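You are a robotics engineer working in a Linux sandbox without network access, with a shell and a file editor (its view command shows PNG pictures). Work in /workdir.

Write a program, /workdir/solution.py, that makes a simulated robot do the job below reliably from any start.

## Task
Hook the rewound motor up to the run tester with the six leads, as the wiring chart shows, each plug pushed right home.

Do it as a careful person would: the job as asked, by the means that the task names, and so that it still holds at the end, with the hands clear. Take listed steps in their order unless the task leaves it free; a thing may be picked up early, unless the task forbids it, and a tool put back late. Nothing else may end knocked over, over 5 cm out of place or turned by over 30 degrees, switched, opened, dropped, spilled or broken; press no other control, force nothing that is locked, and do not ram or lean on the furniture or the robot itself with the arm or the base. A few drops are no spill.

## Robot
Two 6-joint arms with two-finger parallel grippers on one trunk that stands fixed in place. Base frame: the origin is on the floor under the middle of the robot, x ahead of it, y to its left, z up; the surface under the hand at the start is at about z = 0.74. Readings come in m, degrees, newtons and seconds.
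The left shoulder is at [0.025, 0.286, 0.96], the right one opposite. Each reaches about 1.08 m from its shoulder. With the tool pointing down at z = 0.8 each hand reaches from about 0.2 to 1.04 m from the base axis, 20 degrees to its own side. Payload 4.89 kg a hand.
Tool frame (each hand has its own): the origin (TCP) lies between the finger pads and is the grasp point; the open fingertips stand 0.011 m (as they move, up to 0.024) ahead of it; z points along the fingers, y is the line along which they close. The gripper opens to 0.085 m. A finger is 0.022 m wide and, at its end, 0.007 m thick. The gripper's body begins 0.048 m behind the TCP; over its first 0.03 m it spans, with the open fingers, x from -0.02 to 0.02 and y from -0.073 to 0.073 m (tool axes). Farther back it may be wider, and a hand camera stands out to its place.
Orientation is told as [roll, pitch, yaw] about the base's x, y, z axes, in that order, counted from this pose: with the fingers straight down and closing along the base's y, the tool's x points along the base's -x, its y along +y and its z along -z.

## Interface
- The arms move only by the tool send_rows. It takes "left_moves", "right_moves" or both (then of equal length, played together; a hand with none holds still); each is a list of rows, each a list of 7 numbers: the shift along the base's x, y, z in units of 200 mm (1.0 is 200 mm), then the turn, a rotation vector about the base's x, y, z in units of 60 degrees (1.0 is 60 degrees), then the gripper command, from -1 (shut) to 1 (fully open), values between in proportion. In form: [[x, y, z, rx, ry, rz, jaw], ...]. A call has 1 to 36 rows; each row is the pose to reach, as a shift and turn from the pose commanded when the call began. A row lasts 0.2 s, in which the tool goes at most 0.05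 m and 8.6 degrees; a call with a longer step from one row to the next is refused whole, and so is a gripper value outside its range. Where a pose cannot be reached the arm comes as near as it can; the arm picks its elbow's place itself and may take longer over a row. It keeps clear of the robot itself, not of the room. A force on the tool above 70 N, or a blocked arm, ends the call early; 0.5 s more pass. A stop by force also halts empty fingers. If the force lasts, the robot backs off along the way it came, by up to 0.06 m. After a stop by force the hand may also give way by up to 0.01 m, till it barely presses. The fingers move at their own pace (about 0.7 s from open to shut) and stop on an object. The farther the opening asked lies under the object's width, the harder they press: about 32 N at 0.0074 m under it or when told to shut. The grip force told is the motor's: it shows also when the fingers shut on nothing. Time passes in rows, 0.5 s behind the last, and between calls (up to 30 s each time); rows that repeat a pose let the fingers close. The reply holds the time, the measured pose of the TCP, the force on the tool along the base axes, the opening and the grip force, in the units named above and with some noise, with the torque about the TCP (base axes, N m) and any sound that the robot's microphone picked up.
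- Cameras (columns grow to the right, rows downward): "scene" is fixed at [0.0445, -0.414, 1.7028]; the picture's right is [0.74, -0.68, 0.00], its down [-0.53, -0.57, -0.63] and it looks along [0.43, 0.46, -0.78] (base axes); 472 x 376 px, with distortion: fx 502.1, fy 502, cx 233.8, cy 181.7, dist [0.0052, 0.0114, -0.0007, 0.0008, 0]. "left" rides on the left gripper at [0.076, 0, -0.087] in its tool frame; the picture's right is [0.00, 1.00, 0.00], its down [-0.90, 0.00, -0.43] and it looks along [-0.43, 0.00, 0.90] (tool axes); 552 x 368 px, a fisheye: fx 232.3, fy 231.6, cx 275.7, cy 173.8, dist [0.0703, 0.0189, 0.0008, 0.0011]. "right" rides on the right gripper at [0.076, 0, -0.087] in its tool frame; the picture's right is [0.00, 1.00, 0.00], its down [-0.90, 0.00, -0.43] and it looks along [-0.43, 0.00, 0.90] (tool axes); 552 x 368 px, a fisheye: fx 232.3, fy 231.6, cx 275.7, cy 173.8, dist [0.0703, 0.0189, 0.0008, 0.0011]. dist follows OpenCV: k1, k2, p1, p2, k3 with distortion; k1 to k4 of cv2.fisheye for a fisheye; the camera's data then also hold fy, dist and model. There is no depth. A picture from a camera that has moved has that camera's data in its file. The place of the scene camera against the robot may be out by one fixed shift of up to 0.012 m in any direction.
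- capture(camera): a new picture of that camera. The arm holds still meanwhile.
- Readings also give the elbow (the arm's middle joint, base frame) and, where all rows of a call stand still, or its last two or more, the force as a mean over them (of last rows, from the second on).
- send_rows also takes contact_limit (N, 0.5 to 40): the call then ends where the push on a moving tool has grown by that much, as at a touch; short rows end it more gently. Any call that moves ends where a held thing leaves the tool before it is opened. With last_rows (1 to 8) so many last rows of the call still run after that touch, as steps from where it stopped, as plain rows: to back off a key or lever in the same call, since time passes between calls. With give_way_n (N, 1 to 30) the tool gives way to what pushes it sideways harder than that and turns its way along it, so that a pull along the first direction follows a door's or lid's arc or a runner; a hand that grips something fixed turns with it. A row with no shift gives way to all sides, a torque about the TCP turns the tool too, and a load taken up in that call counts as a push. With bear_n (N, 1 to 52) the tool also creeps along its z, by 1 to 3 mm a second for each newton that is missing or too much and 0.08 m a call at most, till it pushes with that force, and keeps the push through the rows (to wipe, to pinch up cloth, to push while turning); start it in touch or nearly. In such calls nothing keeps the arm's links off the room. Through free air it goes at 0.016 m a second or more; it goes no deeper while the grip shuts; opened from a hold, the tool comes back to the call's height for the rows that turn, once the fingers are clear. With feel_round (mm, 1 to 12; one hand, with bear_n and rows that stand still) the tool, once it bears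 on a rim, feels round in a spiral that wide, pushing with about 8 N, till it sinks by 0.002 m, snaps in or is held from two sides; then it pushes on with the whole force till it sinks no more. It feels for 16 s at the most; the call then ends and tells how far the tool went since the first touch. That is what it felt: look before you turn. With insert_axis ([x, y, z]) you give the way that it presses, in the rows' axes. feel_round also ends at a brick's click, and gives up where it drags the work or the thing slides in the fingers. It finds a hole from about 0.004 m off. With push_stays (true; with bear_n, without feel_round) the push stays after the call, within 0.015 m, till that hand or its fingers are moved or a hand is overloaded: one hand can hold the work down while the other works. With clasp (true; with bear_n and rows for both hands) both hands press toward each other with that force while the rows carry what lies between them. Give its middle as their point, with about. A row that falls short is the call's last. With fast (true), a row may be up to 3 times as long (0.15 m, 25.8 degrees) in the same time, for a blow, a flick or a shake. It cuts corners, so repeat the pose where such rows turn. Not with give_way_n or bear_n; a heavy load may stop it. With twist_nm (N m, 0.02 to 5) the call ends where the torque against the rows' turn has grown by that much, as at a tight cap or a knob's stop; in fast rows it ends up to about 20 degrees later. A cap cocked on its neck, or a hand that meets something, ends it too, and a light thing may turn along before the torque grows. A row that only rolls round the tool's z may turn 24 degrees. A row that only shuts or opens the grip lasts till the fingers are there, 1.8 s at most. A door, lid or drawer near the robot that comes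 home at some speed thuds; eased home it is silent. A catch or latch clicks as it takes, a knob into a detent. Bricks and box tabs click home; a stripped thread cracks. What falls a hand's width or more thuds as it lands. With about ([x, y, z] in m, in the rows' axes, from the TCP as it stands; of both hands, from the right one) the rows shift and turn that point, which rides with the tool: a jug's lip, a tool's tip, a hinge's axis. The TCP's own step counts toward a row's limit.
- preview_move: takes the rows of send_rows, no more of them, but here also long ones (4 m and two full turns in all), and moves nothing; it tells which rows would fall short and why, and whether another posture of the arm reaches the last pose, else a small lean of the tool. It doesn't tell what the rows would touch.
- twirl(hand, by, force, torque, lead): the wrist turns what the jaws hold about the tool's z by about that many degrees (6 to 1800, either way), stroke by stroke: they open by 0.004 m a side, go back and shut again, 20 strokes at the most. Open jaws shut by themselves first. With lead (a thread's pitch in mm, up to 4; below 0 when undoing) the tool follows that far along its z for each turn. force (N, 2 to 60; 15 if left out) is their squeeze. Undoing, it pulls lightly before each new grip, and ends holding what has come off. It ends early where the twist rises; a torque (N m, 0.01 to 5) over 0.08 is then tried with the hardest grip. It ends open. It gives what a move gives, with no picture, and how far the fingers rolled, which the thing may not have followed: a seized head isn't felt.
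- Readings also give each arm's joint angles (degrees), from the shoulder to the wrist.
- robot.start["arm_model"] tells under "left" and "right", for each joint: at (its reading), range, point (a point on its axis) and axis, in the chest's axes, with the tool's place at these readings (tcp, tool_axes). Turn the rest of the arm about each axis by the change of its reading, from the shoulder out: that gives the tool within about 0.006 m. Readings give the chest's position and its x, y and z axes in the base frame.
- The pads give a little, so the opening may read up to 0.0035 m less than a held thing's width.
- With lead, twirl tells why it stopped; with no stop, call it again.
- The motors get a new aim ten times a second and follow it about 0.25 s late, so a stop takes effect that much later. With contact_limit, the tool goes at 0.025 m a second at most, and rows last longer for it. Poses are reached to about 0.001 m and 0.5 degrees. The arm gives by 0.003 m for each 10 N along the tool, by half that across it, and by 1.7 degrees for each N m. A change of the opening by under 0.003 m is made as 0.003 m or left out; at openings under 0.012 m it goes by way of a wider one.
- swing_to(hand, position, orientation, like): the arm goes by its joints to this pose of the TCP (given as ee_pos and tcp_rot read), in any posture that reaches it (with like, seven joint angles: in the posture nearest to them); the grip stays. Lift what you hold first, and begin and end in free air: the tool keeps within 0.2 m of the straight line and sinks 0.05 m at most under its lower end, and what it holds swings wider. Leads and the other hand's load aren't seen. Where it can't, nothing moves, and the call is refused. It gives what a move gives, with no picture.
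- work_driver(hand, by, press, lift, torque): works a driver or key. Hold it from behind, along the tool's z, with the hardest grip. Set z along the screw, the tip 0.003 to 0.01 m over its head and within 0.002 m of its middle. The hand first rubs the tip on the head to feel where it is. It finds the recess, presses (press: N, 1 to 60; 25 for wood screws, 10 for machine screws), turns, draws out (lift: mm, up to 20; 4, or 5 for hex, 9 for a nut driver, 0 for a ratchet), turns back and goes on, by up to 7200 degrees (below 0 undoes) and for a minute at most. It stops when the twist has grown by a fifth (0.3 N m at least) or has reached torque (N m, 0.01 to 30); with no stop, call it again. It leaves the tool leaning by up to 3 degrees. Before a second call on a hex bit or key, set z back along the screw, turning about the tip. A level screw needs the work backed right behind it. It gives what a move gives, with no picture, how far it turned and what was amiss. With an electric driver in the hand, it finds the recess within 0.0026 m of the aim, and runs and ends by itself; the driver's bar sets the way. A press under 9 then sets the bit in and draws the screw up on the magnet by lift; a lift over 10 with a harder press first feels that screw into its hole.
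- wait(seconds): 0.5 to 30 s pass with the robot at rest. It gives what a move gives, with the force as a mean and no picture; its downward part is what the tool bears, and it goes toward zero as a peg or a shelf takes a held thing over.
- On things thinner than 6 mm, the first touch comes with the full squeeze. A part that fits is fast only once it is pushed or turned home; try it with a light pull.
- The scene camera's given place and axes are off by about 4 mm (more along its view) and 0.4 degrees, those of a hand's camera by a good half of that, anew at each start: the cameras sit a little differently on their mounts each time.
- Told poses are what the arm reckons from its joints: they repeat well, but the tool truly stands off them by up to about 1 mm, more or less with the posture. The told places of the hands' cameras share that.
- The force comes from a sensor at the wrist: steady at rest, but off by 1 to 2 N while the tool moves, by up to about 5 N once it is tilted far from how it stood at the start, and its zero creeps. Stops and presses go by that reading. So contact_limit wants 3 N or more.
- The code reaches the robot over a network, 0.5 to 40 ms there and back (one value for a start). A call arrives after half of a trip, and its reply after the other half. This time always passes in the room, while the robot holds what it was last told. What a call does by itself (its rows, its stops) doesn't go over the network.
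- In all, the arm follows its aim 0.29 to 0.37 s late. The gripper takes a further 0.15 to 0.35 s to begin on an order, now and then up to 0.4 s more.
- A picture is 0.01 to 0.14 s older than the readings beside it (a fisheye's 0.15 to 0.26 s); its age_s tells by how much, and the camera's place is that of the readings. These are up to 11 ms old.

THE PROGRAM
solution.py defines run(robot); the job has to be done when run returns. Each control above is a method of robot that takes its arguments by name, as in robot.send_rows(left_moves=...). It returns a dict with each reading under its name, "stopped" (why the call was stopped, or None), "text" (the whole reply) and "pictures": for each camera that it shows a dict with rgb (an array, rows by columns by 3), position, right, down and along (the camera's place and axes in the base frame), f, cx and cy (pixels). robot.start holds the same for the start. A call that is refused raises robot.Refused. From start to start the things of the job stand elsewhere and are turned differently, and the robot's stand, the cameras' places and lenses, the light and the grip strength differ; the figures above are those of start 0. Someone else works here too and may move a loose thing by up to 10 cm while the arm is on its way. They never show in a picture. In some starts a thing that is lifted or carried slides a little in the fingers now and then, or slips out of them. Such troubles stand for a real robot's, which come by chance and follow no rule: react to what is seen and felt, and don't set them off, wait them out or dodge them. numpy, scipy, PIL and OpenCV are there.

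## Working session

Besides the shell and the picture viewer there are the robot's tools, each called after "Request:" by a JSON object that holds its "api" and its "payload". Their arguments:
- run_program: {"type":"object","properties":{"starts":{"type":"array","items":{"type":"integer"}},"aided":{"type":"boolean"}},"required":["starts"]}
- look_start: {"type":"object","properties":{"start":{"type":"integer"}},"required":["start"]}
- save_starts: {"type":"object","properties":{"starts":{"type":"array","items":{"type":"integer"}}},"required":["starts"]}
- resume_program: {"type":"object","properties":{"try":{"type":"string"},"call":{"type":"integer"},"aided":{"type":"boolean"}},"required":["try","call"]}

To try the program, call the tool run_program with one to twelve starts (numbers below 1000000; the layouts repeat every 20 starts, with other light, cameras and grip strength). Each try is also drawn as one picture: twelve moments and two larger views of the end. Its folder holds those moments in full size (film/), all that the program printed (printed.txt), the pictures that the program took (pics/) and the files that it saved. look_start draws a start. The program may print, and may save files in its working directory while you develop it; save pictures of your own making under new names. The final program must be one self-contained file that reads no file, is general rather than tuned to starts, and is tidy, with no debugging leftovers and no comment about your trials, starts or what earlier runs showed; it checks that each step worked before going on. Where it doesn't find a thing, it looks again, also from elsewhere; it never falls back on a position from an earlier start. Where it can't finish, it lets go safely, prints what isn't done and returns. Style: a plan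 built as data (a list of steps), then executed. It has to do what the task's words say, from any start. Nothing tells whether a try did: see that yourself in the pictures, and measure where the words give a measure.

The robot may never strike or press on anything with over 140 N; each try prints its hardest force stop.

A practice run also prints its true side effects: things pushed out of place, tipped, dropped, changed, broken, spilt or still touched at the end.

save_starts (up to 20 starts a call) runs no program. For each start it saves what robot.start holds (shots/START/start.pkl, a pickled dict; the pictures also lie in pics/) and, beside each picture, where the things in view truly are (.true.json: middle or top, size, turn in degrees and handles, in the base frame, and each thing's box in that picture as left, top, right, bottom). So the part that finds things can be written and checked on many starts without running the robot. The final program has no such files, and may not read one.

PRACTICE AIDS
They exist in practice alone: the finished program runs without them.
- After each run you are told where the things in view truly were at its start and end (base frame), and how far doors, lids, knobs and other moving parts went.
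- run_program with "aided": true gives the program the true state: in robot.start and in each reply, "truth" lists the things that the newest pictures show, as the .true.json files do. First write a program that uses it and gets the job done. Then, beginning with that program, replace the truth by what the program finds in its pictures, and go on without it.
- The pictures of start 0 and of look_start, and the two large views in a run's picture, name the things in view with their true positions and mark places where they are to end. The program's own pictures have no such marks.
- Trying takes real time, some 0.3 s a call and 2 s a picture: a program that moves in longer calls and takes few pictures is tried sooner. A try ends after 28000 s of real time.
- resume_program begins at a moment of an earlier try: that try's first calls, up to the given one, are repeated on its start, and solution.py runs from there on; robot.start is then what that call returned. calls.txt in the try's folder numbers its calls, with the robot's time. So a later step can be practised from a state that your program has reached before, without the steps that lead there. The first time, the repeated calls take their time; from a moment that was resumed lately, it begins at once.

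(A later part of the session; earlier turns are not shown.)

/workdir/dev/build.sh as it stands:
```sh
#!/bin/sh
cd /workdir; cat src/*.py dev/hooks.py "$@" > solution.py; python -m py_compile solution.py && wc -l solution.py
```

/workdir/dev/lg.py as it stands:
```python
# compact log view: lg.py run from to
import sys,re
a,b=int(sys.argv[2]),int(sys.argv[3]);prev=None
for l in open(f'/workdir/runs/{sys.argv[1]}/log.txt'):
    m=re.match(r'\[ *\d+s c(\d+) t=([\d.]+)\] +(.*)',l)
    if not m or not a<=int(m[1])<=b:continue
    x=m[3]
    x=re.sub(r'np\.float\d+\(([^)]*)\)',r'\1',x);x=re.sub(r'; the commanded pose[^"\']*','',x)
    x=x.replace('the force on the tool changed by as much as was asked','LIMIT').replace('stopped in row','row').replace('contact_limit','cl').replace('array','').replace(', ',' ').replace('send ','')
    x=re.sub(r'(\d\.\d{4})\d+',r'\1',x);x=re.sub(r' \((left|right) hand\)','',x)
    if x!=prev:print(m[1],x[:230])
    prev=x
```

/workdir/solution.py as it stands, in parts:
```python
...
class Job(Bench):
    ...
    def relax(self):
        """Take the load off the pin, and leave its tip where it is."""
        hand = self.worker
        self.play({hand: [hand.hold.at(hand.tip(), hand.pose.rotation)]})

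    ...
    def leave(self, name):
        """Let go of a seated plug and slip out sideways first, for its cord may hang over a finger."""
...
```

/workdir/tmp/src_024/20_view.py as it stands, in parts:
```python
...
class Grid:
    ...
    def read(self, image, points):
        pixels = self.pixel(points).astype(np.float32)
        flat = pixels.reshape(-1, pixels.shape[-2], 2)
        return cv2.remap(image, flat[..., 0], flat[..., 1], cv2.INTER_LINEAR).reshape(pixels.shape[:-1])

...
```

```bash
cd /workdir; python dev/lg.py 039_start48 825 950 | grep -v "^[0-9]* tip\|cap " | cut -c1-150 | awk 'NR<=42 || NR>=85' | head -100
```

```text
825 R3 p=[0.4545 -0.2224 1.0387] r=[-0.1 51.1 25.3] F=[1.1 0.3 1.1] o=0.0116  
826 R3 p=[0.4325 -0.1742 1.08] r=[-0.2 54.8 2.4] F=[1.2 -0.2 1.9] o=0.0116  
827 R3 p=[0.4576 -0.1244 1.0747] r=[-0.3 31.7 2.1] F=[0.1 0.0 1.3] o=0.0116  
828 R3 p=[0.4834 -0.075 1.0694] r=[-0.1 8.4 1.9] F=[0.3 -0.2 0.6] o=0.0116  
829 R3 p=[0.5093 -0.0262 1.0639] r=[0.0 -14.8 2.1] F=[0.0 -0.1 0.6] o=0.0116  
830 R3 p=[0.5409 0.0245 1.0559] r=[-0.1 -35.0 2.1] F=[-0.3 0.9 -0.1] o=0.0116  
831 R3 p=[0.6103 0.0834 1.0229] r=[-0.1 -35.0 2.1] F=[-0.7 1.0 0.2] o=0.0116  
832 R3 p=[0.6376 0.1576 0.9752] r=[-0.1 -35.0 2.1] F=[-0.6 0.3 -0.1] o=0.0116  
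833 R2 p=[0.6376 0.1575 0.9752] r=[-0.1 -35.0 2.1] F=[-0.3 0.5 -0.2] o=0.0116  
834 R5 p=[0.6368 0.1574 0.9454] r=[-0.1 -35.0 2.1] F=[-0.6 0.8 0.5] o=0.0116  
836 R2 p=[0.6381 0.1572 0.9328] r=[0.3 -36.3 2.1] F=[0.1 0.8 1.6] o=0.0116 {'bear_n': 10 'feel_round': 5} ['the right tool went since the first touch:
837 R1 p=[0.6381 0.1572 0.9328] r=[0.4 -36.3 2.0] F=[-0.1 0.0 6.2] o=0.0116  
838 R1 p=[0.638 0.1571 0.9327] r=[0.4 -36.7 1.9] F=[-0.5 -0.3 12.8] o=0.0116  
839 R1 p=[0.6379 0.1571 0.9326] r=[0.5 -36.9 1.8] F=[-0.6 -0.8 16.4] o=0.0116  
840 R1 p=[0.6383 0.1572 0.9326] r=[0.4 -36.4 2.0] F=[1.0 1.0 1.1] o=0.0116  
841 R13 p=[0.6395 0.1572 0.9294] r=[0.2 -36.9 2.1] F=[2.9 0.5 8.6] o=0.0116  
842 R1 p=[0.6399 0.1571 0.9295] r=[0.2 -36.4 2.2] F=[1.4 1.6 1.2] o=0.0116  
842 WOBBLE 14 8.1
843 R2 p=[0.6404 0.157 0.9297] r=[0.2 -36.0 2.3] F=[-0.4 1.3 -7.4] o=0.0116  
843 pull 7.9
844 R1 p=[0.6403 0.157 0.9297] r=[0.3 -36.1 2.2] F=[-1.8 0.8 -2.7] o=0.0116  
845 R1 p=[0.6403 0.157 0.9302] r=[0.3 -36.1 2.2] F=[0.0 1.1 1.0] o=0.0184  
846 R4 p=[0.6532 0.1583 0.949] r=[-0.1 -34.9 2.1] F=[-4.2 3.0 -6.2] o=0.018  
847 R1 p=[0.6538 0.1579 0.9498] r=[-0.1 -34.7 2.1] F=[-3.2 1.5 -0.3] o=0.0065  
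848 R1 p=[0.6537 0.1579 0.9498] r=[-0.1 -35.0 2.0] F=[-1.2 0.9 1.6] o=0.0065  
849 R1 p=[0.6534 0.1578 0.9498] r=[0.1 -35.4 1.9] F=[-0.8 0.3 8.9] o=0.0065  
850 R1 p=[0.6535 0.1579 0.9497] r=[0.2 -35.5 1.8] F=[-3.2 -0.3 13.3] o=0.0065  
851 R1 p=[0.6537 0.1579 0.9476] r=[0.2 -35.6 1.8] F=[-3.3 -1.0 15.8] o=0.0065  ['heard: snap']
852 R1 p=[0.6538 0.1579 0.9475] r=[0.1 -35.3 1.9] F=[-0.2 1.0 1.8] o=0.0065  
853 R13 p=[0.6538 0.1584 0.9451] r=[0.1 -35.9 1.9] F=[-1.0 -0.3 19.8] o=0.0065  
854 R1 p=[0.6543 0.1584 0.9452] r=[0.0 -35.2 2.1] F=[-1.8 1.1 2.8] o=0.0065  
854 WOBBLE 23.4 19.3
854 SEAT 15.5 17.8
855 R13 p=[0.6545 0.1583 0.9445] r=[0.2 -36.1 2.1] F=[-1.1 -1.4 24.3] o=0.0065  
856 R1 p=[0.655 0.1583 0.9444] r=[0.0 -35.1 2.3] F=[-1.9 1.3 3.2] o=0.0065  
856 WOBBLE 23.4 23.8
856 SEAT 17.8 18.7
857 R13 p=[0.6554 0.1584 0.9435] r=[0.3 -36.2 1.7] F=[1.2 -0.5 24.0] o=0.0061  
858 R1 p=[0.6562 0.1587 0.9437] r=[-0.1 -35.2 2.0] F=[-2.0 -0.7 3.2] o=0.0061  
858 WOBBLE 23.4 23.5
858 SEAT 18.7 19.3
859 R1 p=[0.656 0.1587 0.9432] r=[0.0 -35.2 2.0] F=[-1.7 1.6 -1.4] o=0.0207  
895 R4 p=[0.418 0.089 0.7805] r=[-0.2 45.2 87.1] F=[0.2 1.9 1.0] o=0.0207  
896 R8 p=[0.4183 0.0895 0.7651] r=[-0.2 45.2 87.1] F=[0.2 1.6 1.6] o=0.0207 {'cl': 4} ["row 8: LIMIT's line as far along as the tool go"]
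896 touch 0.7
897 R1 p=[0.4185 0.0894 0.7661] r=[-0.2 45.1 87.1] F=[0.3 1.8 0.7] o=0.0207  
898 R1 p=[0.4185 0.0893 0.7661] r=[0.4 45.0 87.5] F=[-0.2 1.5 0.5] o=0.0116  
899 spot [-0.13  -0.445] 0.008
900 prev   ['every row is in reach']
901 R3 p=[0.4398 0.0886 0.8082] r=[0.0 27.2 87.3] F=[0.3 1.2 0.6] o=0.0116  
902 R2 p=[0.4571 0.09 0.8253] r=[0.2 11.9 87.4] F=[0.2 0.5 0.4] o=0.0116  
903 prev   ['every row is in reach']
904 R3 p=[0.4567 0.0895 0.9237] r=[0.3 11.9 87.4] F=[-0.1 0.9 0.3] o=0.0116  
905 R3 p=[0.4567 0.0901 1.0206] r=[0.2 12.3 89.0] F=[0.2 0.7 0.5] o=0.0116  
906 R3 p=[0.4576 0.0899 1.0847] r=[0.1 17.6 112.4] F=[0.2 1.0 -0.2] o=0.0116  
907 R3 p=[0.4566 0.0896 1.1484] r=[0.1 22.6 136.0] F=[-0.2 0.9 -0.5] o=0.0116  
908 R3 p=[0.4572 0.0903 1.2123] r=[0.5 27.5 159.4] F=[0.0 1.0 -0.5] o=0.0116  
909 R3 p=[0.457 0.0901 1.2768] r=[0.1 32.9 -177.4] F=[-0.1 1.0 -0.4] o=0.0116  
910 R2 p=[0.4574 0.0894 1.3197] r=[0.2 36.1 -161.4] F=[0.1 0.7 -0.3] o=0.0116  
911 R29 p=[0.5084 -0.4577 1.3195] r=[0.1 35.8 136.1] F=[-0.4 2.1 -0.8] o=0.0116  
913 prev   ['every row is in reach']
914 R19 p=[0.4996 -0.1977 0.8788] r=[-13.6 44.1 167.9] F=[-0.4 1.4 0.4] o=0.0116  
915 recheck ['T2'] 1 [ 0.1631 -0.0235  0.2602]
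916 R4 p=[0.5204 -0.1784 0.809] r=[-13.6 44.1 167.9] F=[-0.6 1.3 0.4] o=0.0116  
916 brace cost 0.0
917 prev   ['every row is in reach']
918 L25 p=[0.6733 -0.1381 0.9438] r=[0.2 0.3 -59.8] F=[-0.4 0.4 0.0] o=0.0  
919 L4 p=[0.6736 -0.1366 0.8993] r=[-0.1 -0.1 -60.3] F=[-0.1 0.4 0.3] o=0.0  
920 L8 p=[0.6733 -0.1367 0.8821] r=[-0.1 0.0 -60.3] F=[0.6 0.4 0.5] o=0.0 {'cl': 4} ["row 8: LIMIT's line as far along as the tool got"]
920 brace touch -1.4
921 L4 p=[0.6733 -0.1367 0.8821] r=[0.0 0.1 -60.3] F=[-6.4 5.9 43.0] o=0.0 {'bear_n': 50 'push_stays': True} 
922 recheck ['T2'] 1 [ 0.0649 -0.1365  0.1109]
923 R5 p=[0.5529 -0.1808 0.8093] r=[-13.6 44.2 167.9] F=[-0.7 1.3 0.0] o=0.0116  
925 R2 p=[0.5685 -0.1813 0.8115] r=[-12.6 40.5 168.7] F=[-1.3 0.7 -0.1] o=0.0116 {'bear_n': 10 'feel_round': 5} ['the right tool went since the first 
926 R1 p=[0.5687 -0.1812 0.8116] r=[-12.5 40.3 168.8] F=[-9.8 -0.3 2.0] o=0.0116  
927 R1 p=[0.5696 -0.1813 0.8114] r=[-12.5 39.9 169.0] F=[-16.2 1.5 2.7] o=0.0116  
928 R1 p=[0.5694 -0.1813 0.8113] r=[-12.6 40.4 168.7] F=[-1.5 0.9 0.8] o=0.0116  
929 R2 p=[0.5693 -0.1813 0.8113] r=[-12.7 40.8 168.6] F=[6.8 -0.6 0.4] o=0.0116  
929 pull 7.6
930 R1 p=[0.5693 -0.1813 0.8114] r=[-12.7 40.7 168.6] F=[-1.0 0.4 1.2] o=0.0116  
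931 R1 p=[0.5694 -0.1813 0.8112] r=[-12.7 40.7 168.6] F=[-0.9 0.9 0.1] o=0.0184  
932 R4 p=[0.542 -0.1782 0.7999] r=[-13.9 43.8 167.8] F=[-0.2 1.4 0.2] o=0.0184  
933 R1 p=[0.5421 -0.1781 0.8012] r=[-13.9 44.0 167.8] F=[0.1 1.2 0.7] o=0.0061  
934 R1 p=[0.5421 -0.1784 0.8009] r=[-13.9 43.9 167.9] F=[-8.7 2.1 3.3] o=0.0061  
935 R1 p=[0.5422 -0.1784 0.801] r=[-13.7 43.6 168.0] F=[-21.5 -0.5 4.1] o=0.0061  
936 R1 p=[0.5422 -0.1784 0.8011] r=[-13.6 43.4 168.1] F=[-27.0 0.6 4.9] o=0.0061  
937 R1 p=[0.5422 -0.1784 0.8009] r=[-13.8 43.9 167.9] F=[-0.9 1.0 0.6] o=0.0061  
938 R13 p=[0.5464 -0.1788 0.8016] r=[-14.0 43.8 167.6] F=[-10.7 0.2 2.9] o=0.0061  ['heard: snap']
939 R1 p=[0.5464 -0.179 0.8016] r=[-14.1 43.8 167.8] F=[-0.9 1.3 0.3] o=0.0061  
939 WOBBLE 18.2 9.9
940 R13 p=[0.5483 -0.179 0.8022] r=[-13.9 43.6 168.0] F=[-20.7 0.1 3.1] o=0.0065  
941 R1 p=[0.5482 -0.1791 0.802] r=[-14.0 44.1 167.9] F=[-1.5 0.8 0.8] o=0.0065  
941 WOBBLE 23.4 19.9
941 SEAT 15.1 17.0
942 R13 p=[0.5493 -0.1793 0.8028] r=[-13.9 43.4 168.1] F=[-25.3 0.8 1.4] o=0.0065  
943 R1 p=[0.5492 -0.1794 0.8027] r=[-14.0 44.0 167.9] F=[-1.8 0.9 0.1] o=0.0065  
943 WOBBLE 23.4 24.6
943 SEAT 17.0 18.0
944 R13 p=[0.5496 -0.1793 0.8035] r=[-13.7 43.3 168.0] F=[-27.6 0.6 2.5] o=0.0065  
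945 R1 p=[0.5494 -0.1795 0.8031] r=[-13.9 44.1 167.7] F=[-1.6 0.1 2.6] o=0.0065  
```

```bash
cd /workdir
cat > dev/final.py <<'E'
# builds the clean program from src/: drops the log and log_picture statements
import ast,glob,sys
text=''.join(open(f).read() for f in sorted(glob.glob('/workdir/src/*.py')))
lines=text.split('\n');drop=set()
for n in ast.walk(ast.parse(text)):
    if isinstance(n,ast.Expr) and isinstance(n.value,ast.Call) and getattr(n.value.func,'id','') in('log','log_picture'):
        drop|=set(range(n.lineno-1,n.end_lineno))
out='\n'.join(l for i,l in enumerate(lines) if i not in drop)
ast.parse(out);open(sys.argv[1] if len(sys.argv)>1 else '/workdir/solution.py','w').write(out)
print(len(out.split('\n')),'lines, longest',max(map(len,out.split('\n'))))
E
python dev/final.py tmp/clean.py; python -m pyflakes tmp/clean.py 2>&1 | head; cat src/20_view.py
```

```text
1734 lines, longest 127
python3.13: No module named pyflakes

# ---------------------------------------------------------------- pictures

class View:
    """A picture and its camera; mount is the camera's measured error (shift, turn) in its own axes."""

    def __init__(self, picture, mount=np.zeros(6), rgb=None):
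        self.picture = picture
        told = Rotation.from_matrix(
            np.column_stack([picture["right"], picture["down"], picture["along"]])).as_matrix()
        self.position = np.asarray(picture["position"]) + told @ mount[:3]
        self.axes = told @ turn(mount[3:])
        self.rgb = white_balanced(picture["rgb"]) if rgb is None else rgb

    def remounted(self, mount):
        return View(self.picture, mount, self.rgb)

    def project(self, points):
        p, k = self.picture, self.picture["dist"]
        x, y, z = np.moveaxis((points - self.position) @ self.axes, -1, 0)
        radius = np.hypot(x, y) + 1e-9
        angle = np.arctan2(radius, z)
        if p["model"] == "fisheye":
            s = angle ** 2
            bent = angle * (1 + s * (k[0] + s * (k[1] + s * (k[2] + s * k[3]))))
        else:
            flat = np.tan(np.minimum(angle, 1.2))
            bent = flat * (1 + flat ** 2 * (k[0] + flat ** 2 * k[1]))
        return np.stack([p["cx"] + p["f"] * bent * x / radius, p["cy"] + p["fy"] * bent * y / radius], -1)

    def sample(self, points):
        """The colours at a two-dimensional array of points; black outside the picture."""
        pixels = self.project(points).astype(np.float32)
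        return np.maximum(cv2.remap(self.rgb, pixels[..., 0], pixels[..., 1], cv2.INTER_CUBIC), 0)


class Grid:
    """A level raster: rows run along x, columns along y."""

    def __init__(self, x_range, y_range, z, step):
        self.xs, self.ys = np.arange(*x_range, step), np.arange(*y_range, step)
        self.z, self.step, self.shape = z, step, (len(self.xs), len(self.ys))

    def points(self):
        x, y = np.meshgrid(self.xs, self.ys, indexing="ij")
        return np.stack([x, y, np.full_like(x, self.z)], -1)

    def pixel(self, points):
        points = np.asarray(points)
        return np.stack([points[..., 1] - self.ys[0], points[..., 0] - self.xs[0]], -1) / self.step

    def point(self, column, row):
        return np.array([self.xs[0] + row * self.step, self.ys[0] + column * self.step, self.z])

    def read(self, image, points):
        pixels = self.pixel(points).astype(np.float32)
        flat = pixels.reshape(-1, pixels.shape[-2], 2)
        return cv2.remap(image, flat[..., 0], flat[..., 1], cv2.INTER_LINEAR).reshape(pixels.shape[:-1])

    def blur(self, image, width):
        return cv2.GaussianBlur(image, (0, 0), width / self.step)

    def disc(self, diameter):
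        size = int(diameter / self.step) | 1
        return cv2.getStructuringElement(cv2.MORPH_ELLIPSE, (size, size))


def white_balanced(rgb):
    """The picture scaled so that its many grey surfaces come out neutral."""
    rgb = rgb.astype(np.float32)
    pixels = rgb[::3, ::3].reshape(-1, 3)
    pixels = pixels[(pixels.min(1) > 70) & (pixels.max(1) < 245)]
    gain = np.ones(3, np.float32)
    for tolerance in (0.25, 0.14, 0.09):
        scaled = pixels * gain
        grey = pixels[np.ptp(scaled, axis=1) < tolerance * scaled.max(1)]
        if len(grey) > 100:
            gain = np.median(grey.mean(1, keepdims=True) / grey, axis=0).astype(np.float32)
    return rgb * gain


def tints(rgb):
    """How strongly each pixel shows each of the leads' four hues, about 1 for the pure hue."""
    r, g, b = np.moveaxis(rgb, -1, 0)
    top = np.maximum(np.maximum(r, g), b) + 20
    return {"red": (r - g - 1.5 * np.abs(g - b)) / top / 0.45,
            "yellow": (g - b - 0.8 * np.abs(r - g)) / top / 0.42,
            "green": (g - np.maximum(r, b)) / top / 0.32,
            "blue": np.minimum((b - r) / 0.58, (b - g) / 0.36) / top}


# ---------------------------------------------------------------- finding the devices

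def search_device(name, views):
    """Likely places of a device, best first, from the pattern of its coloured sockets."""
    model = MODELS[name]
    grid = Grid((0.3, 1.0), (-0.55, 0.6), TABLE + model.height, 0.003)
    points = grid.points()
    maps = {colour: 0 for colour in COLOURS[:4]}
    for view in views:
        for colour, tint in tints(view.sample(points)).items():
            tint = np.clip(tint, 0, 1)
            spot = grid.blur(tint, 0.004) - grid.blur(tint, 0.013)
            maps[colour] = maps[colour] + cv2.dilate(np.clip(spot, 0, 0.35), grid.disc(0.009))
    found = []
    for yaw in range(-45, 46, 3):
        device, score = Device(name, 0, 0, yaw), 0
        for socket, (_, _, colour) in model.sockets.items():
            if colour != "white":
                shift = np.rint(device.socket(socket)[:2] / grid.step).astype(int)
                score = score + np.sqrt(np.roll(maps[colour], tuple(-shift), (0, 1)))
        row, column = np.unravel_index(np.argmax(score), score.shape)
        found.append((score[row, column], Device(name, *grid.point(column, row)[:2], yaw)))
    best = []
    for _, device in sorted(found, key=lambda f: -f[0]):
        if all(np.linalg.norm(device.origin - other.origin) > 0.02 for other in best):
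            best.append(device)
    return best[:3]


def find_disc(view, device, socket, reach):
    """The pixel of a socket's centre, from the round edge of its disc, or None."""
    centre, (u, v) = device.socket(socket), device.face_axes
    sight = view.position - centre
    if -sight @ device.inward < 0.17 * np.linalg.norm(sight):
        return None
    step, half = 0.0004, int((reach + 0.015) / 0.0004)
    ticks = np.arange(-half, half + 1) * step
    patch = view.sample(centre + ticks[None, :, None] * u + ticks[:, None, None] * v)
    patch = cv2.GaussianBlur(patch, (0, 0), 1.0)
    angles = np.linspace(0, 2 * np.pi, 40, endpoint=False)
    spokes = np.column_stack([np.cos(angles), np.sin(angles)])
    colour = device.model.sockets[socket][2]
    if colour != "white":
        image = np.clip(tints(patch)[colour], 0, 1.3)
    else:
        image = patch.min(-1) / (np.percentile(patch.min(-1), 95) + 1)

    def along_spokes(places, radii):
        at = (places[:, None, None] + radii[None, None, :, None] / step * spokes[None, :, None]).astype(np.float32)
        flat = at.reshape(len(places), -1, 2)
        return cv2.remap(image, flat[..., 0], flat[..., 1], cv2.INTER_LINEAR).reshape(at.shape[:-1])

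    offsets = np.arange(-reach, reach + 1e-6, 0.0008) / step
    places = half + np.stack(np.meshgrid(offsets, offsets), -1).reshape(-1, 2)
    faint = colour == "white" and device.name == "tester"
    if faint:
        rings = along_spokes(places, np.array([0.001, 0.006]))
        scores = np.sort(rings[..., 1], axis=1)[:, 8] - rings[..., 0].mean(1)
    else:
        rings = along_spokes(places, DISC_RADIUS + np.array([-0.002, 0.002]))
        scores = np.minimum(rings[..., 0] - rings[..., 1], 0.5).mean(1)
    place = places[np.argmax(scores)]
    if scores.max() < 0.15:
        return None
    radii = np.arange(0.0005, 0.006, 0.0002) if faint else np.arange(0.0062, 0.012, 0.0002)
    for _ in range(2):
        slope = np.gradient(along_spokes(place[None], radii)[0], axis=1) * (1 if faint else -1)
        weights = np.maximum(slope - 0.5 * slope.max(1, keepdims=True), 0) + 1e-9
        edge = weights @ radii / weights.sum(1)
        sharp = slope.max(1) > 0.25 * np.percentile(slope.max(1), 75)
        if sharp.sum() < 24:
            return None
        terms = np.column_stack([spokes, np.ones(len(spokes))])[sharp]
        fit = least_squares(lambda c: (terms @ c - edge[sharp]) / 0.0003, [0, 0, np.median(edge)], loss="cauchy")
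        place = place + fit.x[:2] / step
    if (np.abs(fit.fun) < 2).sum() < 24 or abs(fit.x[2] - (0.0026 if faint else DISC_RADIUS)) > 0.0012:
        return None
    x, y = (place - half) * step
    return view.project(centre + x * u + y * v)


def find_discs(view, device, reach):
    """(view, socket, pixel) for each socket whose disc shows within reach of its expected place."""
    found = [(view, socket, find_disc(view, device, socket, reach)) for socket in device.model.sockets]
    return [f for f in found if f[2] is not None]


def misfit(device, sightings):
    return np.array([view.project(device.socket(socket)) - pixel for view, socket, pixel in sightings])


def fit_device(device, sightings, stiffness=0.02):
    """The device where the sightings put it, and the number of sightings that agree."""
    if not sightings:
        return device, 0

    def residuals(pose):
        drift = (pose - device.pose) * (1000, 1000, 1) * stiffness
        return np.r_[misfit(Device(device.name, *pose), sightings).ravel(), drift]

    pose = least_squares(residuals, device.pose, x_scale=(0.001, 0.001, 1), loss="soft_l1").x
    pose = least_squares(residuals, pose, x_scale=(0.001, 0.001, 1), loss="cauchy").x
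    fitted = Device(device.name, *pose)
    return fitted, int((np.linalg.norm(misfit(fitted, sightings), axis=1) < 3).sum())


def locate_device(name, views):
    """The device as found in these views without any earlier knowledge, or None."""
    fits = [fit_device(guess, [s for view in views for s in find_discs(view, guess, 0.009)])
            for guess in search_device(name, views)]
    device, agreeing = max(fits, key=lambda fit: fit[1])
    return device if agreeing >= 4 else None


def calibrate(devices, sightings):
    """The cameras' mount errors and the devices' places that fit (side, device name, sighting) best."""
    sides, names = ("left", "right"), list(devices)

    def unpack(values):
        return (dict(zip(sides, values[:12].reshape(2, 6))),
                {name: Device(name, *pose) for name, pose in zip(names, values[12:].reshape(-1, 3))})

    def residuals(values):
        mounts, placed = unpack(values)
        views = {view: view.remounted(mounts[side]) for side, view in {(s[0], s[2][0]) for s in sightings}}
        errors = [views[view].project(placed[name].socket(socket)) - pixel
                  for _, name, (view, socket, pixel) in sightings]
        return np.r_[np.ravel(errors) / 0.6, values[:12] / np.tile([0.002] * 3 + [0.004] * 3, 2)]

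    values = np.r_[np.zeros(12), np.ravel([devices[name].pose for name in names])]
    scale = np.r_[np.full(12, 0.001), np.tile([0.001, 0.001, 0.3], len(names))]
    for loss in ("soft_l1", "cauchy"):
        values = least_squares(residuals, values, x_scale=scale, loss=loss, f_scale=1.5).x
    return unpack(values)
```

```bash
cd /workdir && cat tmp/all.sh; cat tmp/n.py; cat dev/e10.py; N=2 sh tmp/all.sh 0 4 2>&1 | tail -8 | cut -c1-200; sh dev/build.sh dev/e10.py tmp/n.py; cp solution.py tmp/full_040.py
```

```text
cd /workdir; a=${1:-0}; n=${2:-10}; (python tmp/sim.py $(seq $a $((a+n-1))) > tmp/o1.txt 2>&1 &  python tmp/sim.py $(seq $((a+n)) $((a+2*n-1))) > tmp/o2.txt 2>&1; wait); cat tmp/o1.txt tmp/o2.txt | sed "s/'_clearest', 'clearest'//; s/there is no clear way/NCW/; s/array//g; s/ sim [0-9]* s, cpu [0-9]* s//; s/'second white'/w2/g; s/'first white'/w1/g; s/'//g" | awk '/^[0-9]/{printf "%s ",$0;next}{print "\n"$0}'
NSTEPS=25
def run(robot):
    j=Job(Spy(robot));execute(j,PLAN[:NSTEPS]+PLAN[-1:]);j.robot.capture(camera='scene');print(len(j.plugged),'plugged')

  File "/workdir/tmp/sim.py", line 68, in start_pin

    h=s.worker;s.move(h,h.hold.entering(s.devices[name],socket,spin,PIN+.008));s.regrip(h.hold.from_behind());s.move(h,shifted(h.pose,-.008*s.devices[name].inward));s.robot.t+=18;return True

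                                                                               ~~~~~~~~^^^^^^^^^^^^^^^^^^^^^^

TypeError: Job.regrip() missing 1 required positional argument: straight
1801 solution.py
```

```bash
cd /workdir && sed -i 's/s.regrip(h.hold.from_behind())/s.regrip(h.hold.from_behind(),h.pose.rotation)/' tmp/sim.py && N=2 sh tmp/all.sh 0 4 2>&1 | tail -8 | cut -c1-300; sh dev/build.sh dev/e10.py tmp/n.py; cp solution.py tmp/full_040.py
```

```text
0 [] 1 [w2] 2 [w2] 3 [w2] 4 [w2] 5 [] 6 [w2] 7 [w2] 
1801 solution.py
```

Request:
{"api": "run_program", "payload": {"starts": [80,64,89,93,74,77,58,79,61,90,75,82]}}

```text
start 80: the program ran to its end; ended at 1482 s after 1032 calls; force stops 0; side effects: none; picture: runs/040_start80/film.png
truly, at the start (base frame, m): red lead middle [0.455, -0.227, 0.743]; red plug middle [0.393, -0.089, 0.746], turned 16.0 degrees; red plug middle [0.431, -0.077, 0.746], turned -165.0 degrees; yellow lead middle [0.382, 0.259, 0.743]; yellow plug middle [0.337, 0.119, 0.746], turned 34.0 degrees; yellow plug middle [0.316, 0.122, 0.746], turned 164.0 degrees; blue lead middle [0.61, -0.378, 0.742]; blue plug middle [0.46, -0.392, 0.746], turned -93.0 degrees; blue plug middle [0.461, -0.352, 0.746], turned 89.0 degrees; green lead middle [0.406, 0.149, 0.743]; green plug middle [0.455, 0.005, 0.746], turned 10.0 degrees; green plug middle [0.416, 0.001, 0.746], turned 9.0 degrees; white lead middle [0.399, -0.128, 0.742]; white plug middle [0.322, 0.002, 0.746], turned -157.0 degrees; white plug middle [0.358, 0.018, 0.746], turned 25.0 degrees; white lead middle [0.478, 0.408, 0.742]
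truly, at the end (base frame, m): red lead middle [0.498, 0.072, 0.855]; red plug middle [0.527, 0.232, 0.902], turned 138.0 degrees; red plug middle [0.503, -0.001, 0.792], turned -74.0 degrees; yellow lead middle [0.516, 0.067, 0.855]; yellow plug middle [0.512, -0.036, 0.792], turned 105.0 degrees; yellow plug middle [0.524, 0.19, 0.902], turned -1.0 degrees; blue lead middle [0.472, 0.06, 0.813]; blue plug middle [0.522, -0.07, 0.792], turned -74.0 degrees; blue plug middle [0.521, 0.148, 0.902], turned -8.0 degrees; green lead middle [0.529, 0.038, 0.863]; green plug middle [0.573, 0.229, 0.902], turned 106.0 degrees; green plug middle [0.531, -0.105, 0.792], turned 105.0 degrees; white lead middle [0.54, -0.002, 0.879]; white plug middle [0.57, 0.187, 0.902], turned 14.0 degrees; white plug middle [0.541, -0.14, 0.792], turned -75.0 degrees; white lead middle [0.543, -0.029, 0.869]
12 plugged

start 64: the program ran to its end; ended at 1462 s after 1021 calls; force stops 0; side effects: none; picture: runs/040_start64/film.png
truly, at the start (base frame, m): red lead middle [0.509, -0.188, 0.742]; red plug middle [0.496, -0.038, 0.746], turned 177.0 degrees; red plug middle [0.536, -0.04, 0.746], turned -2.0 degrees; yellow lead middle [0.54, 0.387, 0.742]; yellow plug middle [0.558, 0.237, 0.746], turned -1.0 degrees; yellow plug middle [0.518, 0.237, 0.746], turned -180.0 degrees; blue lead middle [0.713, -0.33, 0.742]; blue plug middle [0.568, -0.286, 0.746], turned -115.0 degrees; blue plug middle [0.585, -0.249, 0.746], turned 66.0 degrees; green lead middle [0.492, 0.217, 0.742]; green plug middle [0.545, 0.075, 0.746], turned 13.0 degrees; green plug middle [0.506, 0.067, 0.746], turned -166.0 degrees; white lead middle [0.458, -0.012, 0.742]; white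 plug middle [0.41, 0.125, 0.746], turned -156.0 degrees; white plug middle [0.447, 0.141, 0.746], turned 25.0 degrees; white lead middle [0.727, 0.544, 0.742]
truly, at the end (base frame, m): red lead middle [0.617, 0.12, 0.845]; red plug middle [0.664, 0.253, 0.902], turned -164.0 degrees; red plug middle [0.609, 0.051, 0.792], turned -93.0 degrees; yellow lead middle [0.597, 0.153, 0.812]; yellow plug middle [0.606, 0.015, 0.792], turned -93.0 degrees; yellow plug middle [0.672, 0.212, 0.902], turned 4.0 degrees; blue lead middle [0.599, 0.121, 0.833]; blue plug middle [0.604, -0.021, 0.792], turned -93.0 degrees; blue plug middle [0.68, 0.171, 0.902], turned 19.0 degrees; green lead middle [0.636, 0.077, 0.863]; green plug middle [0.601, -0.057, 0.792], turned -94.0 degrees; green plug middle [0.709, 0.262, 0.902], turned -153.0 degrees; white lead middle [0.64, 0.065, 0.866]; white plug middle [0.717, 0.221, 0.902], turned -5.0 degrees; white plug middle [0.599, -0.093, 0.792], turned -94.0 degrees; white lead middle [0.619, 0.05, 0.851]
12 plugged

start 89: the program ran to its end; ended at 1457 s after 1042 calls; force stops 0; side effects: none; picture: runs/040_start89/film.png
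truly, at the start (base frame, m): red lead middle [0.39, -0.232, 0.742]; red plug middle [0.417, -0.084, 0.746], turned 162.0 degrees; red plug middle [0.455, -0.096, 0.746], turned -17.0 degrees; yellow lead middle [0.264, 0.22, 0.73]; yellow plug middle [0.342, 0.095, 0.746], turned 27.0 degrees; yellow plug middle [0.305, 0.076, 0.746], turned 27.0 degrees; blue lead middle [0.616, -0.359, 0.742]; blue plug middle [0.466, -0.342, 0.746], turned -104.0 degrees; blue plug middle [0.476, -0.303, 0.746], turned 77.0 degrees; green lead middle [0.465, 0.154, 0.742]; green plug middle [0.465, 0.003, 0.746], turned -31.0 degrees; green plug middle [0.431, 0.023, 0.746], turned 150.0 degrees; white lead middle [0.281, -0.243, 0.74]; white plug middle [0.312, -0.095, 0.746], turned -20.0 degrees; white plug middle [0.35, -0.108, 0.746], turned -20.0 degrees; white lead middle [0.531, 0.388, 0.742]
truly, at the end (base frame, m): red lead middle [0.47, 0.157, 0.827]; red plug middle [0.496, 0.008, 0.792], turned 94.0 degrees; red plug middle [0.522, 0.216, 0.902], turned 9.0 degrees; yellow lead middle [0.472, 0.067, 0.825]; yellow plug middle [0.499, -0.028, 0.792], turned 94.0 degrees; yellow plug middle [0.527, 0.175, 0.902], turned 11.0 degrees; blue lead middle [0.481, 0.067, 0.819]; blue plug middle [0.501, -0.064, 0.792], turned 94.0 degrees; blue plug middle [0.533, 0.133, 0.902], turned 13.0 degrees; green lead middle [0.512, 0.072, 0.867]; green plug middle [0.504, -0.1, 0.792], turned -86.0 degrees; green plug middle [0.568, 0.222, 0.902], turned -36.0 degrees; white lead middle [0.533, 0.022, 0.869]; white plug middle [0.573, 0.18, 0.905], turned 29.0 degrees; white plug middle [0.507, -0.136, 0.792], turned 96.0 degrees; white lead middle [0.51, -0.002, 0.842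]
12 plugged

start 93: the program ran to its end; ended at 1117 s after 762 calls; force stops 0; side effects: none; picture: runs/040_start93/film.png
truly, at the start (base frame, m): red lead middle [0.493, -0.173, 0.742]; red plug middle [0.448, -0.036, 0.746], turned -155.0 degrees; red plug middle [0.484, -0.019, 0.746], turned 26.0 degrees; yellow lead middle [0.298, 0.256, 0.742]; yellow plug middle [0.357, 0.117, 0.746], turned 15.0 degrees; yellow plug middle [0.318, 0.107, 0.746], turned -164.0 degrees; blue lead middle [0.672, -0.378, 0.742]; blue plug middle [0.522, -0.358, 0.746], turned -106.0 degrees; blue plug middle [0.533, -0.319, 0.746], turned 75.0 degrees; green lead middle [0.418, 0.199, 0.742]; green plug middle [0.466, 0.056, 0.746], turned 11.0 degrees; green plug middle [0.427, 0.048, 0.746], turned -168.0 degrees; white lead middle [0.305, -0.229, 0.742]; white plug middle [0.309, -0.078, 0.746], turned 171.0 degrees; white plug middle [0.348, -0.084, 0.746], turned -8.0 degrees; white lead middle [0.644, 0.519, 0.742]
truly, at the end (base frame, m): red lead middle [0.49, 0.146, 0.814]; red plug middle [0.539, 0.0, 0.792], turned 75.0 degrees; red plug middle [0.545, 0.198, 0.902], turned 6.0 degrees; yellow lead middle [0.487, 0.113, 0.814]; yellow plug middle [0.534, -0.035, 0.792], turned 82.0 degrees; yellow plug middle [0.546, 0.157, 0.902], turned -126.0 degrees; blue lead middle [0.485, 0.079, 0.825]; blue plug middle [0.529, -0.071, 0.792], turned -94.0 degrees; blue plug middle [0.547, 0.114, 0.902], turned -31.0 degrees; green lead middle [0.546, 0.051, 0.865]; green plug middle [0.591, 0.199, 0.902], turned 21.0 degrees; green plug middle [0.524, -0.107, 0.792], turned 82.0 degrees; white lead middle [0.527, -0.004, 0.86];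 white plug middle [0.592, 0.157, 0.902], turned 24.0 degrees; white plug middle [0.519, -0.142, 0.792], turned -98.0 degrees; white lead middle [0.533, -0.013, 0.847]
12 plugged

start 74: the program ran to its end; ended at 1219 s after 831 calls; force stops 0; side effects: none; picture: runs/040_start74/film.png
truly, at the start (base frame, m): red lead middle [0.465, -0.207, 0.742]; red plug middle [0.414, -0.064, 0.746], turned -168.0 degrees; red plug middle [0.453, -0.056, 0.746], turned 13.0 degrees; yellow lead middle [0.338, 0.226, 0.742]; yellow plug middle [0.364, 0.077, 0.746], turned 2.0 degrees; yellow plug middle [0.324, 0.076, 0.746], turned -177.0 degrees; blue lead middle [0.638, -0.387, 0.742]; blue plug middle [0.506, -0.459, 0.746], turned -69.0 degrees; blue plug middle [0.492, -0.422, 0.746], turned 112.0 degrees; green lead middle [0.444, 0.17, 0.742]; green plug middle [0.453, 0.019, 0.746], turned -4.0 degrees; green plug middle [0.413, 0.022, 0.746], turned 177.0 degrees; white lead middle [0.303, -0.179, 0.742]; white plug middle [0.325, -0.029, 0.746], turned 164.0 degrees; white plug middle [0.364, -0.04, 0.746], turned -15.0 degrees; white lead middle [0.525, 0.349, 0.742]
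truly, at the end (base frame, m): red lead middle [0.463, 0.096, 0.814]; red plug middle [0.485, -0.046, 0.792], turned -83.0 degrees; red plug middle [0.537, 0.174, 0.902], turned 15.0 degrees; yellow lead middle [0.461, 0.061, 0.816]; yellow plug middle [0.489, -0.082, 0.792], turned -83.0 degrees; yellow plug middle [0.544, 0.133, 0.902], turned -114.0 degrees; blue lead middle [0.489, 0.012, 0.816]; blue plug middle [0.493, -0.117, 0.792], turned -79.0 degrees; blue plug middle [0.551, 0.091, 0.902], turned 14.0 degrees; green lead middle [0.526, 0.015, 0.877]; green plug middle [0.498, -0.153, 0.792], turned 96.0 degrees; green plug middle [0.582, 0.182, 0.902], turned -2.0 degrees; white lead middle [0.53, -0.02, 0.869]; white plug middle [0.589, 0.14, 0.902], turned 30.0 degrees; white plug middle [0.502, -0.189, 0.792], turned -94.0 degrees; white lead middle [0.541, -0.07, 0.871]
12 plugged

start 77: the program ran to its end; ended at 1546 s after 1074 calls; force stops 0; side effects: none; picture: runs/040_start77/film.png
truly, at the start (base frame, m): red lead middle [0.442, -0.302, 0.743]; red plug middle [0.465, -0.161, 0.746], turned -179.0 degrees; red plug middle [0.48, -0.151, 0.746], turned 170.0 degrees; yellow lead middle [0.413, 0.174, 0.742]; yellow plug middle [0.401, 0.023, 0.746], turned -12.0 degrees; yellow plug middle [0.362, 0.032, 0.746], turned 169.0 degrees; blue lead middle [0.656, -0.405, 0.742]; blue plug middle [0.54, -0.502, 0.746], turned -58.0 degrees; blue plug middle [0.518, -0.468, 0.746], turned 123.0 degrees; green lead middle [0.476, 0.125, 0.742]; green plug middle [0.497, -0.025, 0.746], turned 0.0 degrees; green plug middle [0.457, -0.025, 0.746], turned -179.0 degrees; white lead middle [0.416, -0.217, 0.743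]; white plug middle [0.384, -0.072, 0.746], turned -169.0 degrees; white plug middle [0.407, -0.067, 0.746], turned -171.0 degrees; white lead middle [0.571, 0.455, 0.742]
truly, at the end (base frame, m): red lead middle [0.525, 0.119, 0.814]; red plug middle [0.587, 0.185, 0.902], turned 88.0 degrees; red plug middle [0.568, -0.036, 0.792], turned -104.0 degrees; yellow lead middle [0.526, 0.057, 0.816]; yellow plug middle [0.56, -0.071, 0.792], turned 76.0 degrees; yellow plug middle [0.582, 0.143, 0.902], turned -7.0 degrees; blue lead middle [0.519, 0.036, 0.813]; blue plug middle [0.552, -0.106, 0.792], turned -103.0 degrees; blue plug middle [0.577, 0.102, 0.902], turned -20.0 degrees; green lead middle [0.58, 0.037, 0.879]; green plug middle [0.632, 0.18, 0.902], turned 79.0 degrees; green plug middle [0.544, -0.141, 0.792], turned 76.0 degrees; white lead middle [0.554, -0.021, 0.85]; white plug middle [0.628, 0.138, 0.905], turned 16.0 degrees; white plug middle [0.536, -0.176, 0.792], turned -103.0 degrees; white lead middle [0.548, -0.035, 0.847]
12 plugged

start 58: the program ran to its end; ended at 1138 s after 786 calls; force stops 0; side effects: none; picture: runs/040_start58/film.png
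truly, at the start (base frame, m): red lead middle [0.498, -0.172, 0.743]; red plug middle [0.499, -0.025, 0.746], turned 174.0 degrees; red plug middle [0.53, -0.021, 0.746], turned 173.0 degrees; yellow lead middle [0.447, 0.257, 0.742]; yellow plug middle [0.468, 0.107, 0.746], turned 0.0 degrees; yellow plug middle [0.428, 0.107, 0.746], turned -179.0 degrees; blue lead middle [0.737, -0.383, 0.742]; blue plug middle [0.599, -0.443, 0.746], turned -74.0 degrees; blue plug middle [0.588, -0.405, 0.746], turned 107.0 degrees; green lead middle [0.578, 0.28, 0.743]; green plug middle [0.563, 0.129, 0.746], turned -14.0 degrees; green plug middle [0.524, 0.139, 0.746], turned -14.0 degrees; white lead middle [0.455, -0.165, 0.743]; white plug middle [0.402, -0.018, 0.746], turned 19.0 degrees; white plug middle [0.44, -0.02, 0.746], turned 16.0 degrees; white lead middle [0.586, 0.369, 0.743]
truly, at the end (base frame, m): red lead middle [0.594, 0.151, 0.812]; red plug middle [0.619, 0.002, 0.792], turned 81.0 degrees; red plug middle [0.654, 0.208, 0.902], turned 10.0 degrees; yellow lead middle [0.595, 0.124, 0.818]; yellow plug middle [0.614, -0.034, 0.792], turned 81.0 degrees; yellow plug middle [0.658, 0.167, 0.902], turned 10.0 degrees; blue lead middle [0.592, 0.076, 0.811]; blue plug middle [0.609, -0.069, 0.792], turned 81.0 degrees; blue plug middle [0.662, 0.125, 0.902], turned -9.0 degrees; green lead middle [0.641, 0.057, 0.864]; green plug middle [0.7, 0.212, 0.902], turned -8.0 degrees; green plug middle [0.603, -0.105, 0.792], turned 80.0 degrees; white lead middle [0.628, -0.002, 0.85]; white plug middle [0.704, 0.171, 0.902], turned -164.0 degrees; white plug middle [0.598, -0.14, 0.792], turned 82.0 degrees; white lead middle [0.634, -0.022, 0.867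]
12 plugged

start 79: the program ran to its end; ended at 1158 s after 801 calls; force stops 0; side effects: none; picture: runs/040_start79/film.png
truly, at the start (base frame, m): red lead middle [0.545, -0.343, 0.742]; red plug middle [0.518, -0.207, 0.746], turned -155.0 degrees; red plug middle [0.554, -0.19, 0.746], turned 26.0 degrees; yellow lead middle [0.394, 0.157, 0.742]; yellow plug middle [0.459, 0.02, 0.746], turned 18.0 degrees; yellow plug middle [0.421, 0.008, 0.746], turned 18.0 degrees; blue lead middle [0.722, -0.372, 0.742]; blue plug middle [0.578, -0.416, 0.746], turned -81.0 degrees; blue plug middle [0.571, -0.377, 0.746], turned 100.0 degrees; green lead middle [0.555, 0.121, 0.742]; green plug middle [0.546, -0.03, 0.746], turned -11.0 degrees; green plug middle [0.507, -0.023, 0.746], turned 170.0 degrees; white lead middle [0.357, -0.306, 0.724]; white plug middle [0.418, -0.171, 0.746], turned -36.0 degrees; white plug middle [0.452, -0.196, 0.746], turned -36.0 degrees; white lead middle [0.599, 0.391, 0.742]
truly, at the end (base frame, m): red lead middle [0.581, 0.042, 0.81]; red plug middle [0.618, -0.103, 0.792], turned -98.0 degrees; red plug middle [0.649, 0.101, 0.902], turned -19.0 degrees; yellow lead middle [0.591, 0.019, 0.822]; yellow plug middle [0.613, -0.138, 0.792], turned 81.0 degrees; yellow plug middle [0.658, 0.06, 0.902], turned 16.0 degrees; blue lead middle [0.593, -0.022, 0.822]; blue plug middle [0.607, -0.174, 0.792], turned -97.0 degrees; blue plug middle [0.666, 0.019, 0.902], turned -3.0 degrees; green lead middle [0.646, -0.069, 0.861]; green plug middle [0.694, 0.11, 0.902], turned 58.0 degrees; green plug middle [0.602, -0.21, 0.792], turned -98.0 degrees; white lead middle [0.639, -0.086, 0.861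]; white plug middle [0.703, 0.069, 0.902], turned 155.0 degrees; white plug middle [0.596, -0.245, 0.792], turned -99.0 degrees; white lead middle [0.614, -0.104, 0.847]
12 plugged

start 61: the program ran to its end; ended at 1054 s after 739 calls; force stops 0; side effects: none; picture: runs/040_start61/film.png
truly, at the start (base frame, m): red lead middle [0.537, -0.189, 0.742]; red plug middle [0.558, -0.043, 0.746], turned 174.0 degrees; red plug middle [0.597, -0.047, 0.746], turned -14.0 degrees; yellow lead middle [0.479, 0.18, 0.742]; yellow plug middle [0.515, 0.033, 0.746], turned 6.0 degrees; yellow plug middle [0.476, 0.029, 0.746], turned -173.0 degrees; blue lead middle [0.788, -0.326, 0.742]; blue plug middle [0.674, -0.426, 0.746], turned -57.0 degrees; blue plug middle [0.652, -0.393, 0.746], turned 124.0 degrees; green lead middle [0.598, 0.223, 0.742]; green plug middle [0.591, 0.073, 0.746], turned -11.0 degrees; green plug middle [0.551, 0.08, 0.746], turned 170.0 degrees; white lead middle [0.536, -0.231, 0.744]; white plug middle [0.46, -0.098, 0.746], turned -156.0 degrees; white plug middle [0.49, -0.092, 0.746], turned -156.0 degrees; white lead middle [0.765, 0.404, 0.742]
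truly, at the end (base frame, m): red lead middle [0.61, 0.087, 0.811]; red plug middle [0.656, -0.052, 0.792], turned -88.0 degrees; red plug middle [0.683, 0.153, 0.902], turned -21.0 degrees; yellow lead middle [0.625, 0.054, 0.813]; yellow plug middle [0.657, -0.088, 0.792], turned 91.0 degrees; yellow plug middle [0.692, 0.112, 0.902], turned -18.0 degrees; blue lead middle [0.657, 0.0, 0.828]; blue plug middle [0.702, 0.071, 0.902], turned 4.0 degrees; blue plug middle [0.658, -0.124, 0.792], turned -88.0 degrees; green lead middle [0.679, 0.003, 0.866]; green plug middle [0.728, 0.163, 0.902], turned 9.0 degrees; green plug middle [0.659, -0.159, 0.792], turned -89.0 degrees; white lead middle [0.687, -0.037, 0.869]; white plug middle [0.737, 0.122, 0.902], turned 10.0 degrees; white plug middle [0.66, -0.195, 0.792], turned -89.0 degrees; white lead middle [0.666, -0.065, 0.859]
12 plugged

start 90: the program ran to its end; ended at 1300 s after 864 calls; force stops 1, the hardest at 70 N; side effects: none; picture: runs/040_start90/film.png
truly, at the start (base frame, m): red lead middle [0.688, -0.221, 0.742]; red plug middle [0.633, -0.08, 0.746], turned -167.0 degrees; red plug middle [0.672, -0.071, 0.746], turned 14.0 degrees; yellow lead middle [0.491, 0.253, 0.742]; yellow plug middle [0.549, 0.113, 0.746], turned 16.0 degrees; yellow plug middle [0.511, 0.103, 0.746], turned 16.0 degrees; blue lead middle [0.69, -0.441, 0.742]; blue plug middle [0.552, -0.378, 0.746], turned -122.0 degrees; blue plug middle [0.573, -0.344, 0.746], turned 59.0 degrees; green lead middle [0.67, 0.26, 0.742]; green plug middle [0.653, 0.11, 0.746], turned -14.0 degrees; green plug middle [0.614, 0.12, 0.746], turned 167.0 degrees; white lead middle [0.608, -0.123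, 0.742]; white plug middle [0.574, 0.024, 0.746], turned -175.0 degrees; white plug middle [0.614, 0.028, 0.746], turned 6.0 degrees; white lead middle [0.872, 0.49, 0.742]
truly, at the end (base frame, m): red lead middle [0.655, 0.131, 0.819]; red plug middle [0.736, 0.204, 0.902], turned 179.0 degrees; red plug middle [0.73, -0.001, 0.792], turned -89.0 degrees; yellow lead middle [0.676, 0.103, 0.816]; yellow plug middle [0.73, -0.037, 0.792], turned 89.0 degrees; yellow plug middle [0.733, 0.162, 0.902], turned -21.0 degrees; blue lead middle [0.713, 0.029, 0.828]; blue plug middle [0.73, 0.12, 0.902], turned -16.0 degrees; blue plug middle [0.73, -0.073, 0.792], turned 89.0 degrees; green lead middle [0.74, 0.044, 0.869]; green plug middle [0.73, -0.109, 0.792], turned -91.0 degrees; green plug middle [0.782, 0.201, 0.902], turned -163.0 degrees; white lead middle [0.745, 0.007, 0.866]; white plug middle [0.779, 0.159, 0.902], turned 17.0 degrees; white plug middle [0.73, -0.145, 0.792], turned 90.0 degrees; white lead middle [0.715, -0.019, 0.845]
12 plugged

start 75: the program ran to its end; ended at 1299 s after 905 calls; force stops 0; side effects: none; picture: runs/040_start75/film.png
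truly, at the start (base frame, m): red lead middle [0.54, -0.324, 0.742]; red plug middle [0.531, -0.179, 0.746], turned -173.0 degrees; red plug middle [0.57, -0.174, 0.746], turned 9.0 degrees; yellow lead middle [0.509, 0.113, 0.742]; yellow plug middle [0.559, -0.03, 0.746], turned 10.0 degrees; yellow plug middle [0.519, -0.038, 0.746], turned -167.0 degrees; blue lead middle [0.701, -0.461, 0.742]; blue plug middle [0.559, -0.408, 0.746], turned -118.0 degrees; blue plug middle [0.578, -0.373, 0.746], turned 63.0 degrees; green lead middle [0.58, 0.216, 0.743]; green plug middle [0.56, 0.066, 0.746], turned -15.0 degrees; green plug middle [0.522, 0.077, 0.746], turned 82.0 degrees; white lead middle [0.374, -0.138, 0.739]; white plug middle [0.42, 0.005, 0.746], turned -26.0 degrees; white plug middle [0.456, -0.012, 0.746], turned -26.0 degrees; white lead middle [0.593, 0.309, 0.743]
truly, at the end (base frame, m): red lead middle [0.592, 0.092, 0.811]; red plug middle [0.638, -0.055, 0.792], turned 90.0 degrees; red plug middle [0.646, 0.155, 0.902], turned -28.0 degrees; yellow lead middle [0.569, 0.039, 0.817]; yellow plug middle [0.648, 0.113, 0.902], turned 146.0 degrees; yellow plug middle [0.638, -0.091, 0.792], turned 82.0 degrees; blue lead middle [0.593, 0.005, 0.814]; blue plug middle [0.639, -0.127, 0.792], turned -89.0 degrees; blue plug middle [0.65, 0.071, 0.902], turned -28.0 degrees; green lead middle [0.655, -0.017, 0.867]; green plug middle [0.639, -0.163, 0.792], turned -90.0 degrees; green plug middle [0.692, 0.157, 0.902], turned -134.0 degrees; white lead middle [0.65, -0.054, 0.867]; white plug middle [0.694, 0.115, 0.902], turned 52.0 degrees; white plug middle [0.64, -0.199, 0.792], turned -89.0 degrees; white lead middle [0.658, -0.083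, 0.867]
12 plugged

start 82: the program ran to its end; ended at 1081 s after 761 calls; force stops 0; side effects: none; picture: runs/040_start82/film.png
truly, at the start (base frame, m): red lead middle [0.52, -0.223, 0.742]; red plug middle [0.509, -0.072, 0.746], turned 177.0 degrees; red plug middle [0.549, -0.074, 0.746], turned -2.0 degrees; yellow lead middle [0.449, 0.16, 0.742]; yellow plug middle [0.463, 0.011, 0.746], turned -2.0 degrees; yellow plug middle [0.422, 0.01, 0.746], turned -5.0 degrees; blue lead middle [0.718, -0.419, 0.742]; blue plug middle [0.591, -0.501, 0.746], turned -65.0 degrees; blue plug middle [0.574, -0.465, 0.746], turned 116.0 degrees; green lead middle [0.498, 0.214, 0.743]; green plug middle [0.535, 0.061, 0.746], turned -171.0 degrees; green plug middle [0.496, 0.069, 0.746], turned -175.0 degrees; white lead middle [0.366, -0.253, 0.727]; white plug middle [0.392, -0.107, 0.746], turned -22.0 degrees; white plug middle [0.43, -0.122, 0.746], turned -22.0 degrees; white lead middle [0.74, 0.282, 0.742]
truly, at the end (base frame, m): red lead middle [0.556, 0.04, 0.817]; red plug middle [0.573, -0.106, 0.792], turned 100.0 degrees; red plug middle [0.625, 0.13, 0.902], turned -18.0 degrees; yellow lead middle [0.615, -0.039, 0.832]; yellow plug middle [0.581, -0.141, 0.792], turned 102.0 degrees; yellow plug middle [0.623, 0.088, 0.902], turned -41.0 degrees; blue lead middle [0.562, -0.053, 0.808]; blue plug middle [0.589, -0.176, 0.792], turned -78.0 degrees; blue plug middle [0.62, 0.046, 0.902], turned -38.0 degrees; green lead middle [0.626, -0.07, 0.884]; green plug middle [0.671, 0.127, 0.902], turned 19.0 degrees; green plug middle [0.596, -0.211, 0.792], turned -78.0 degrees; white lead middle [0.614, -0.094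, 0.872]; white plug middle [0.669, 0.085, 0.902], turned 130.0 degrees; white plug middle [0.604, -0.246, 0.792], turned -78.0 degrees; white lead middle [0.59, -0.111, 0.846]
12 plugged
```

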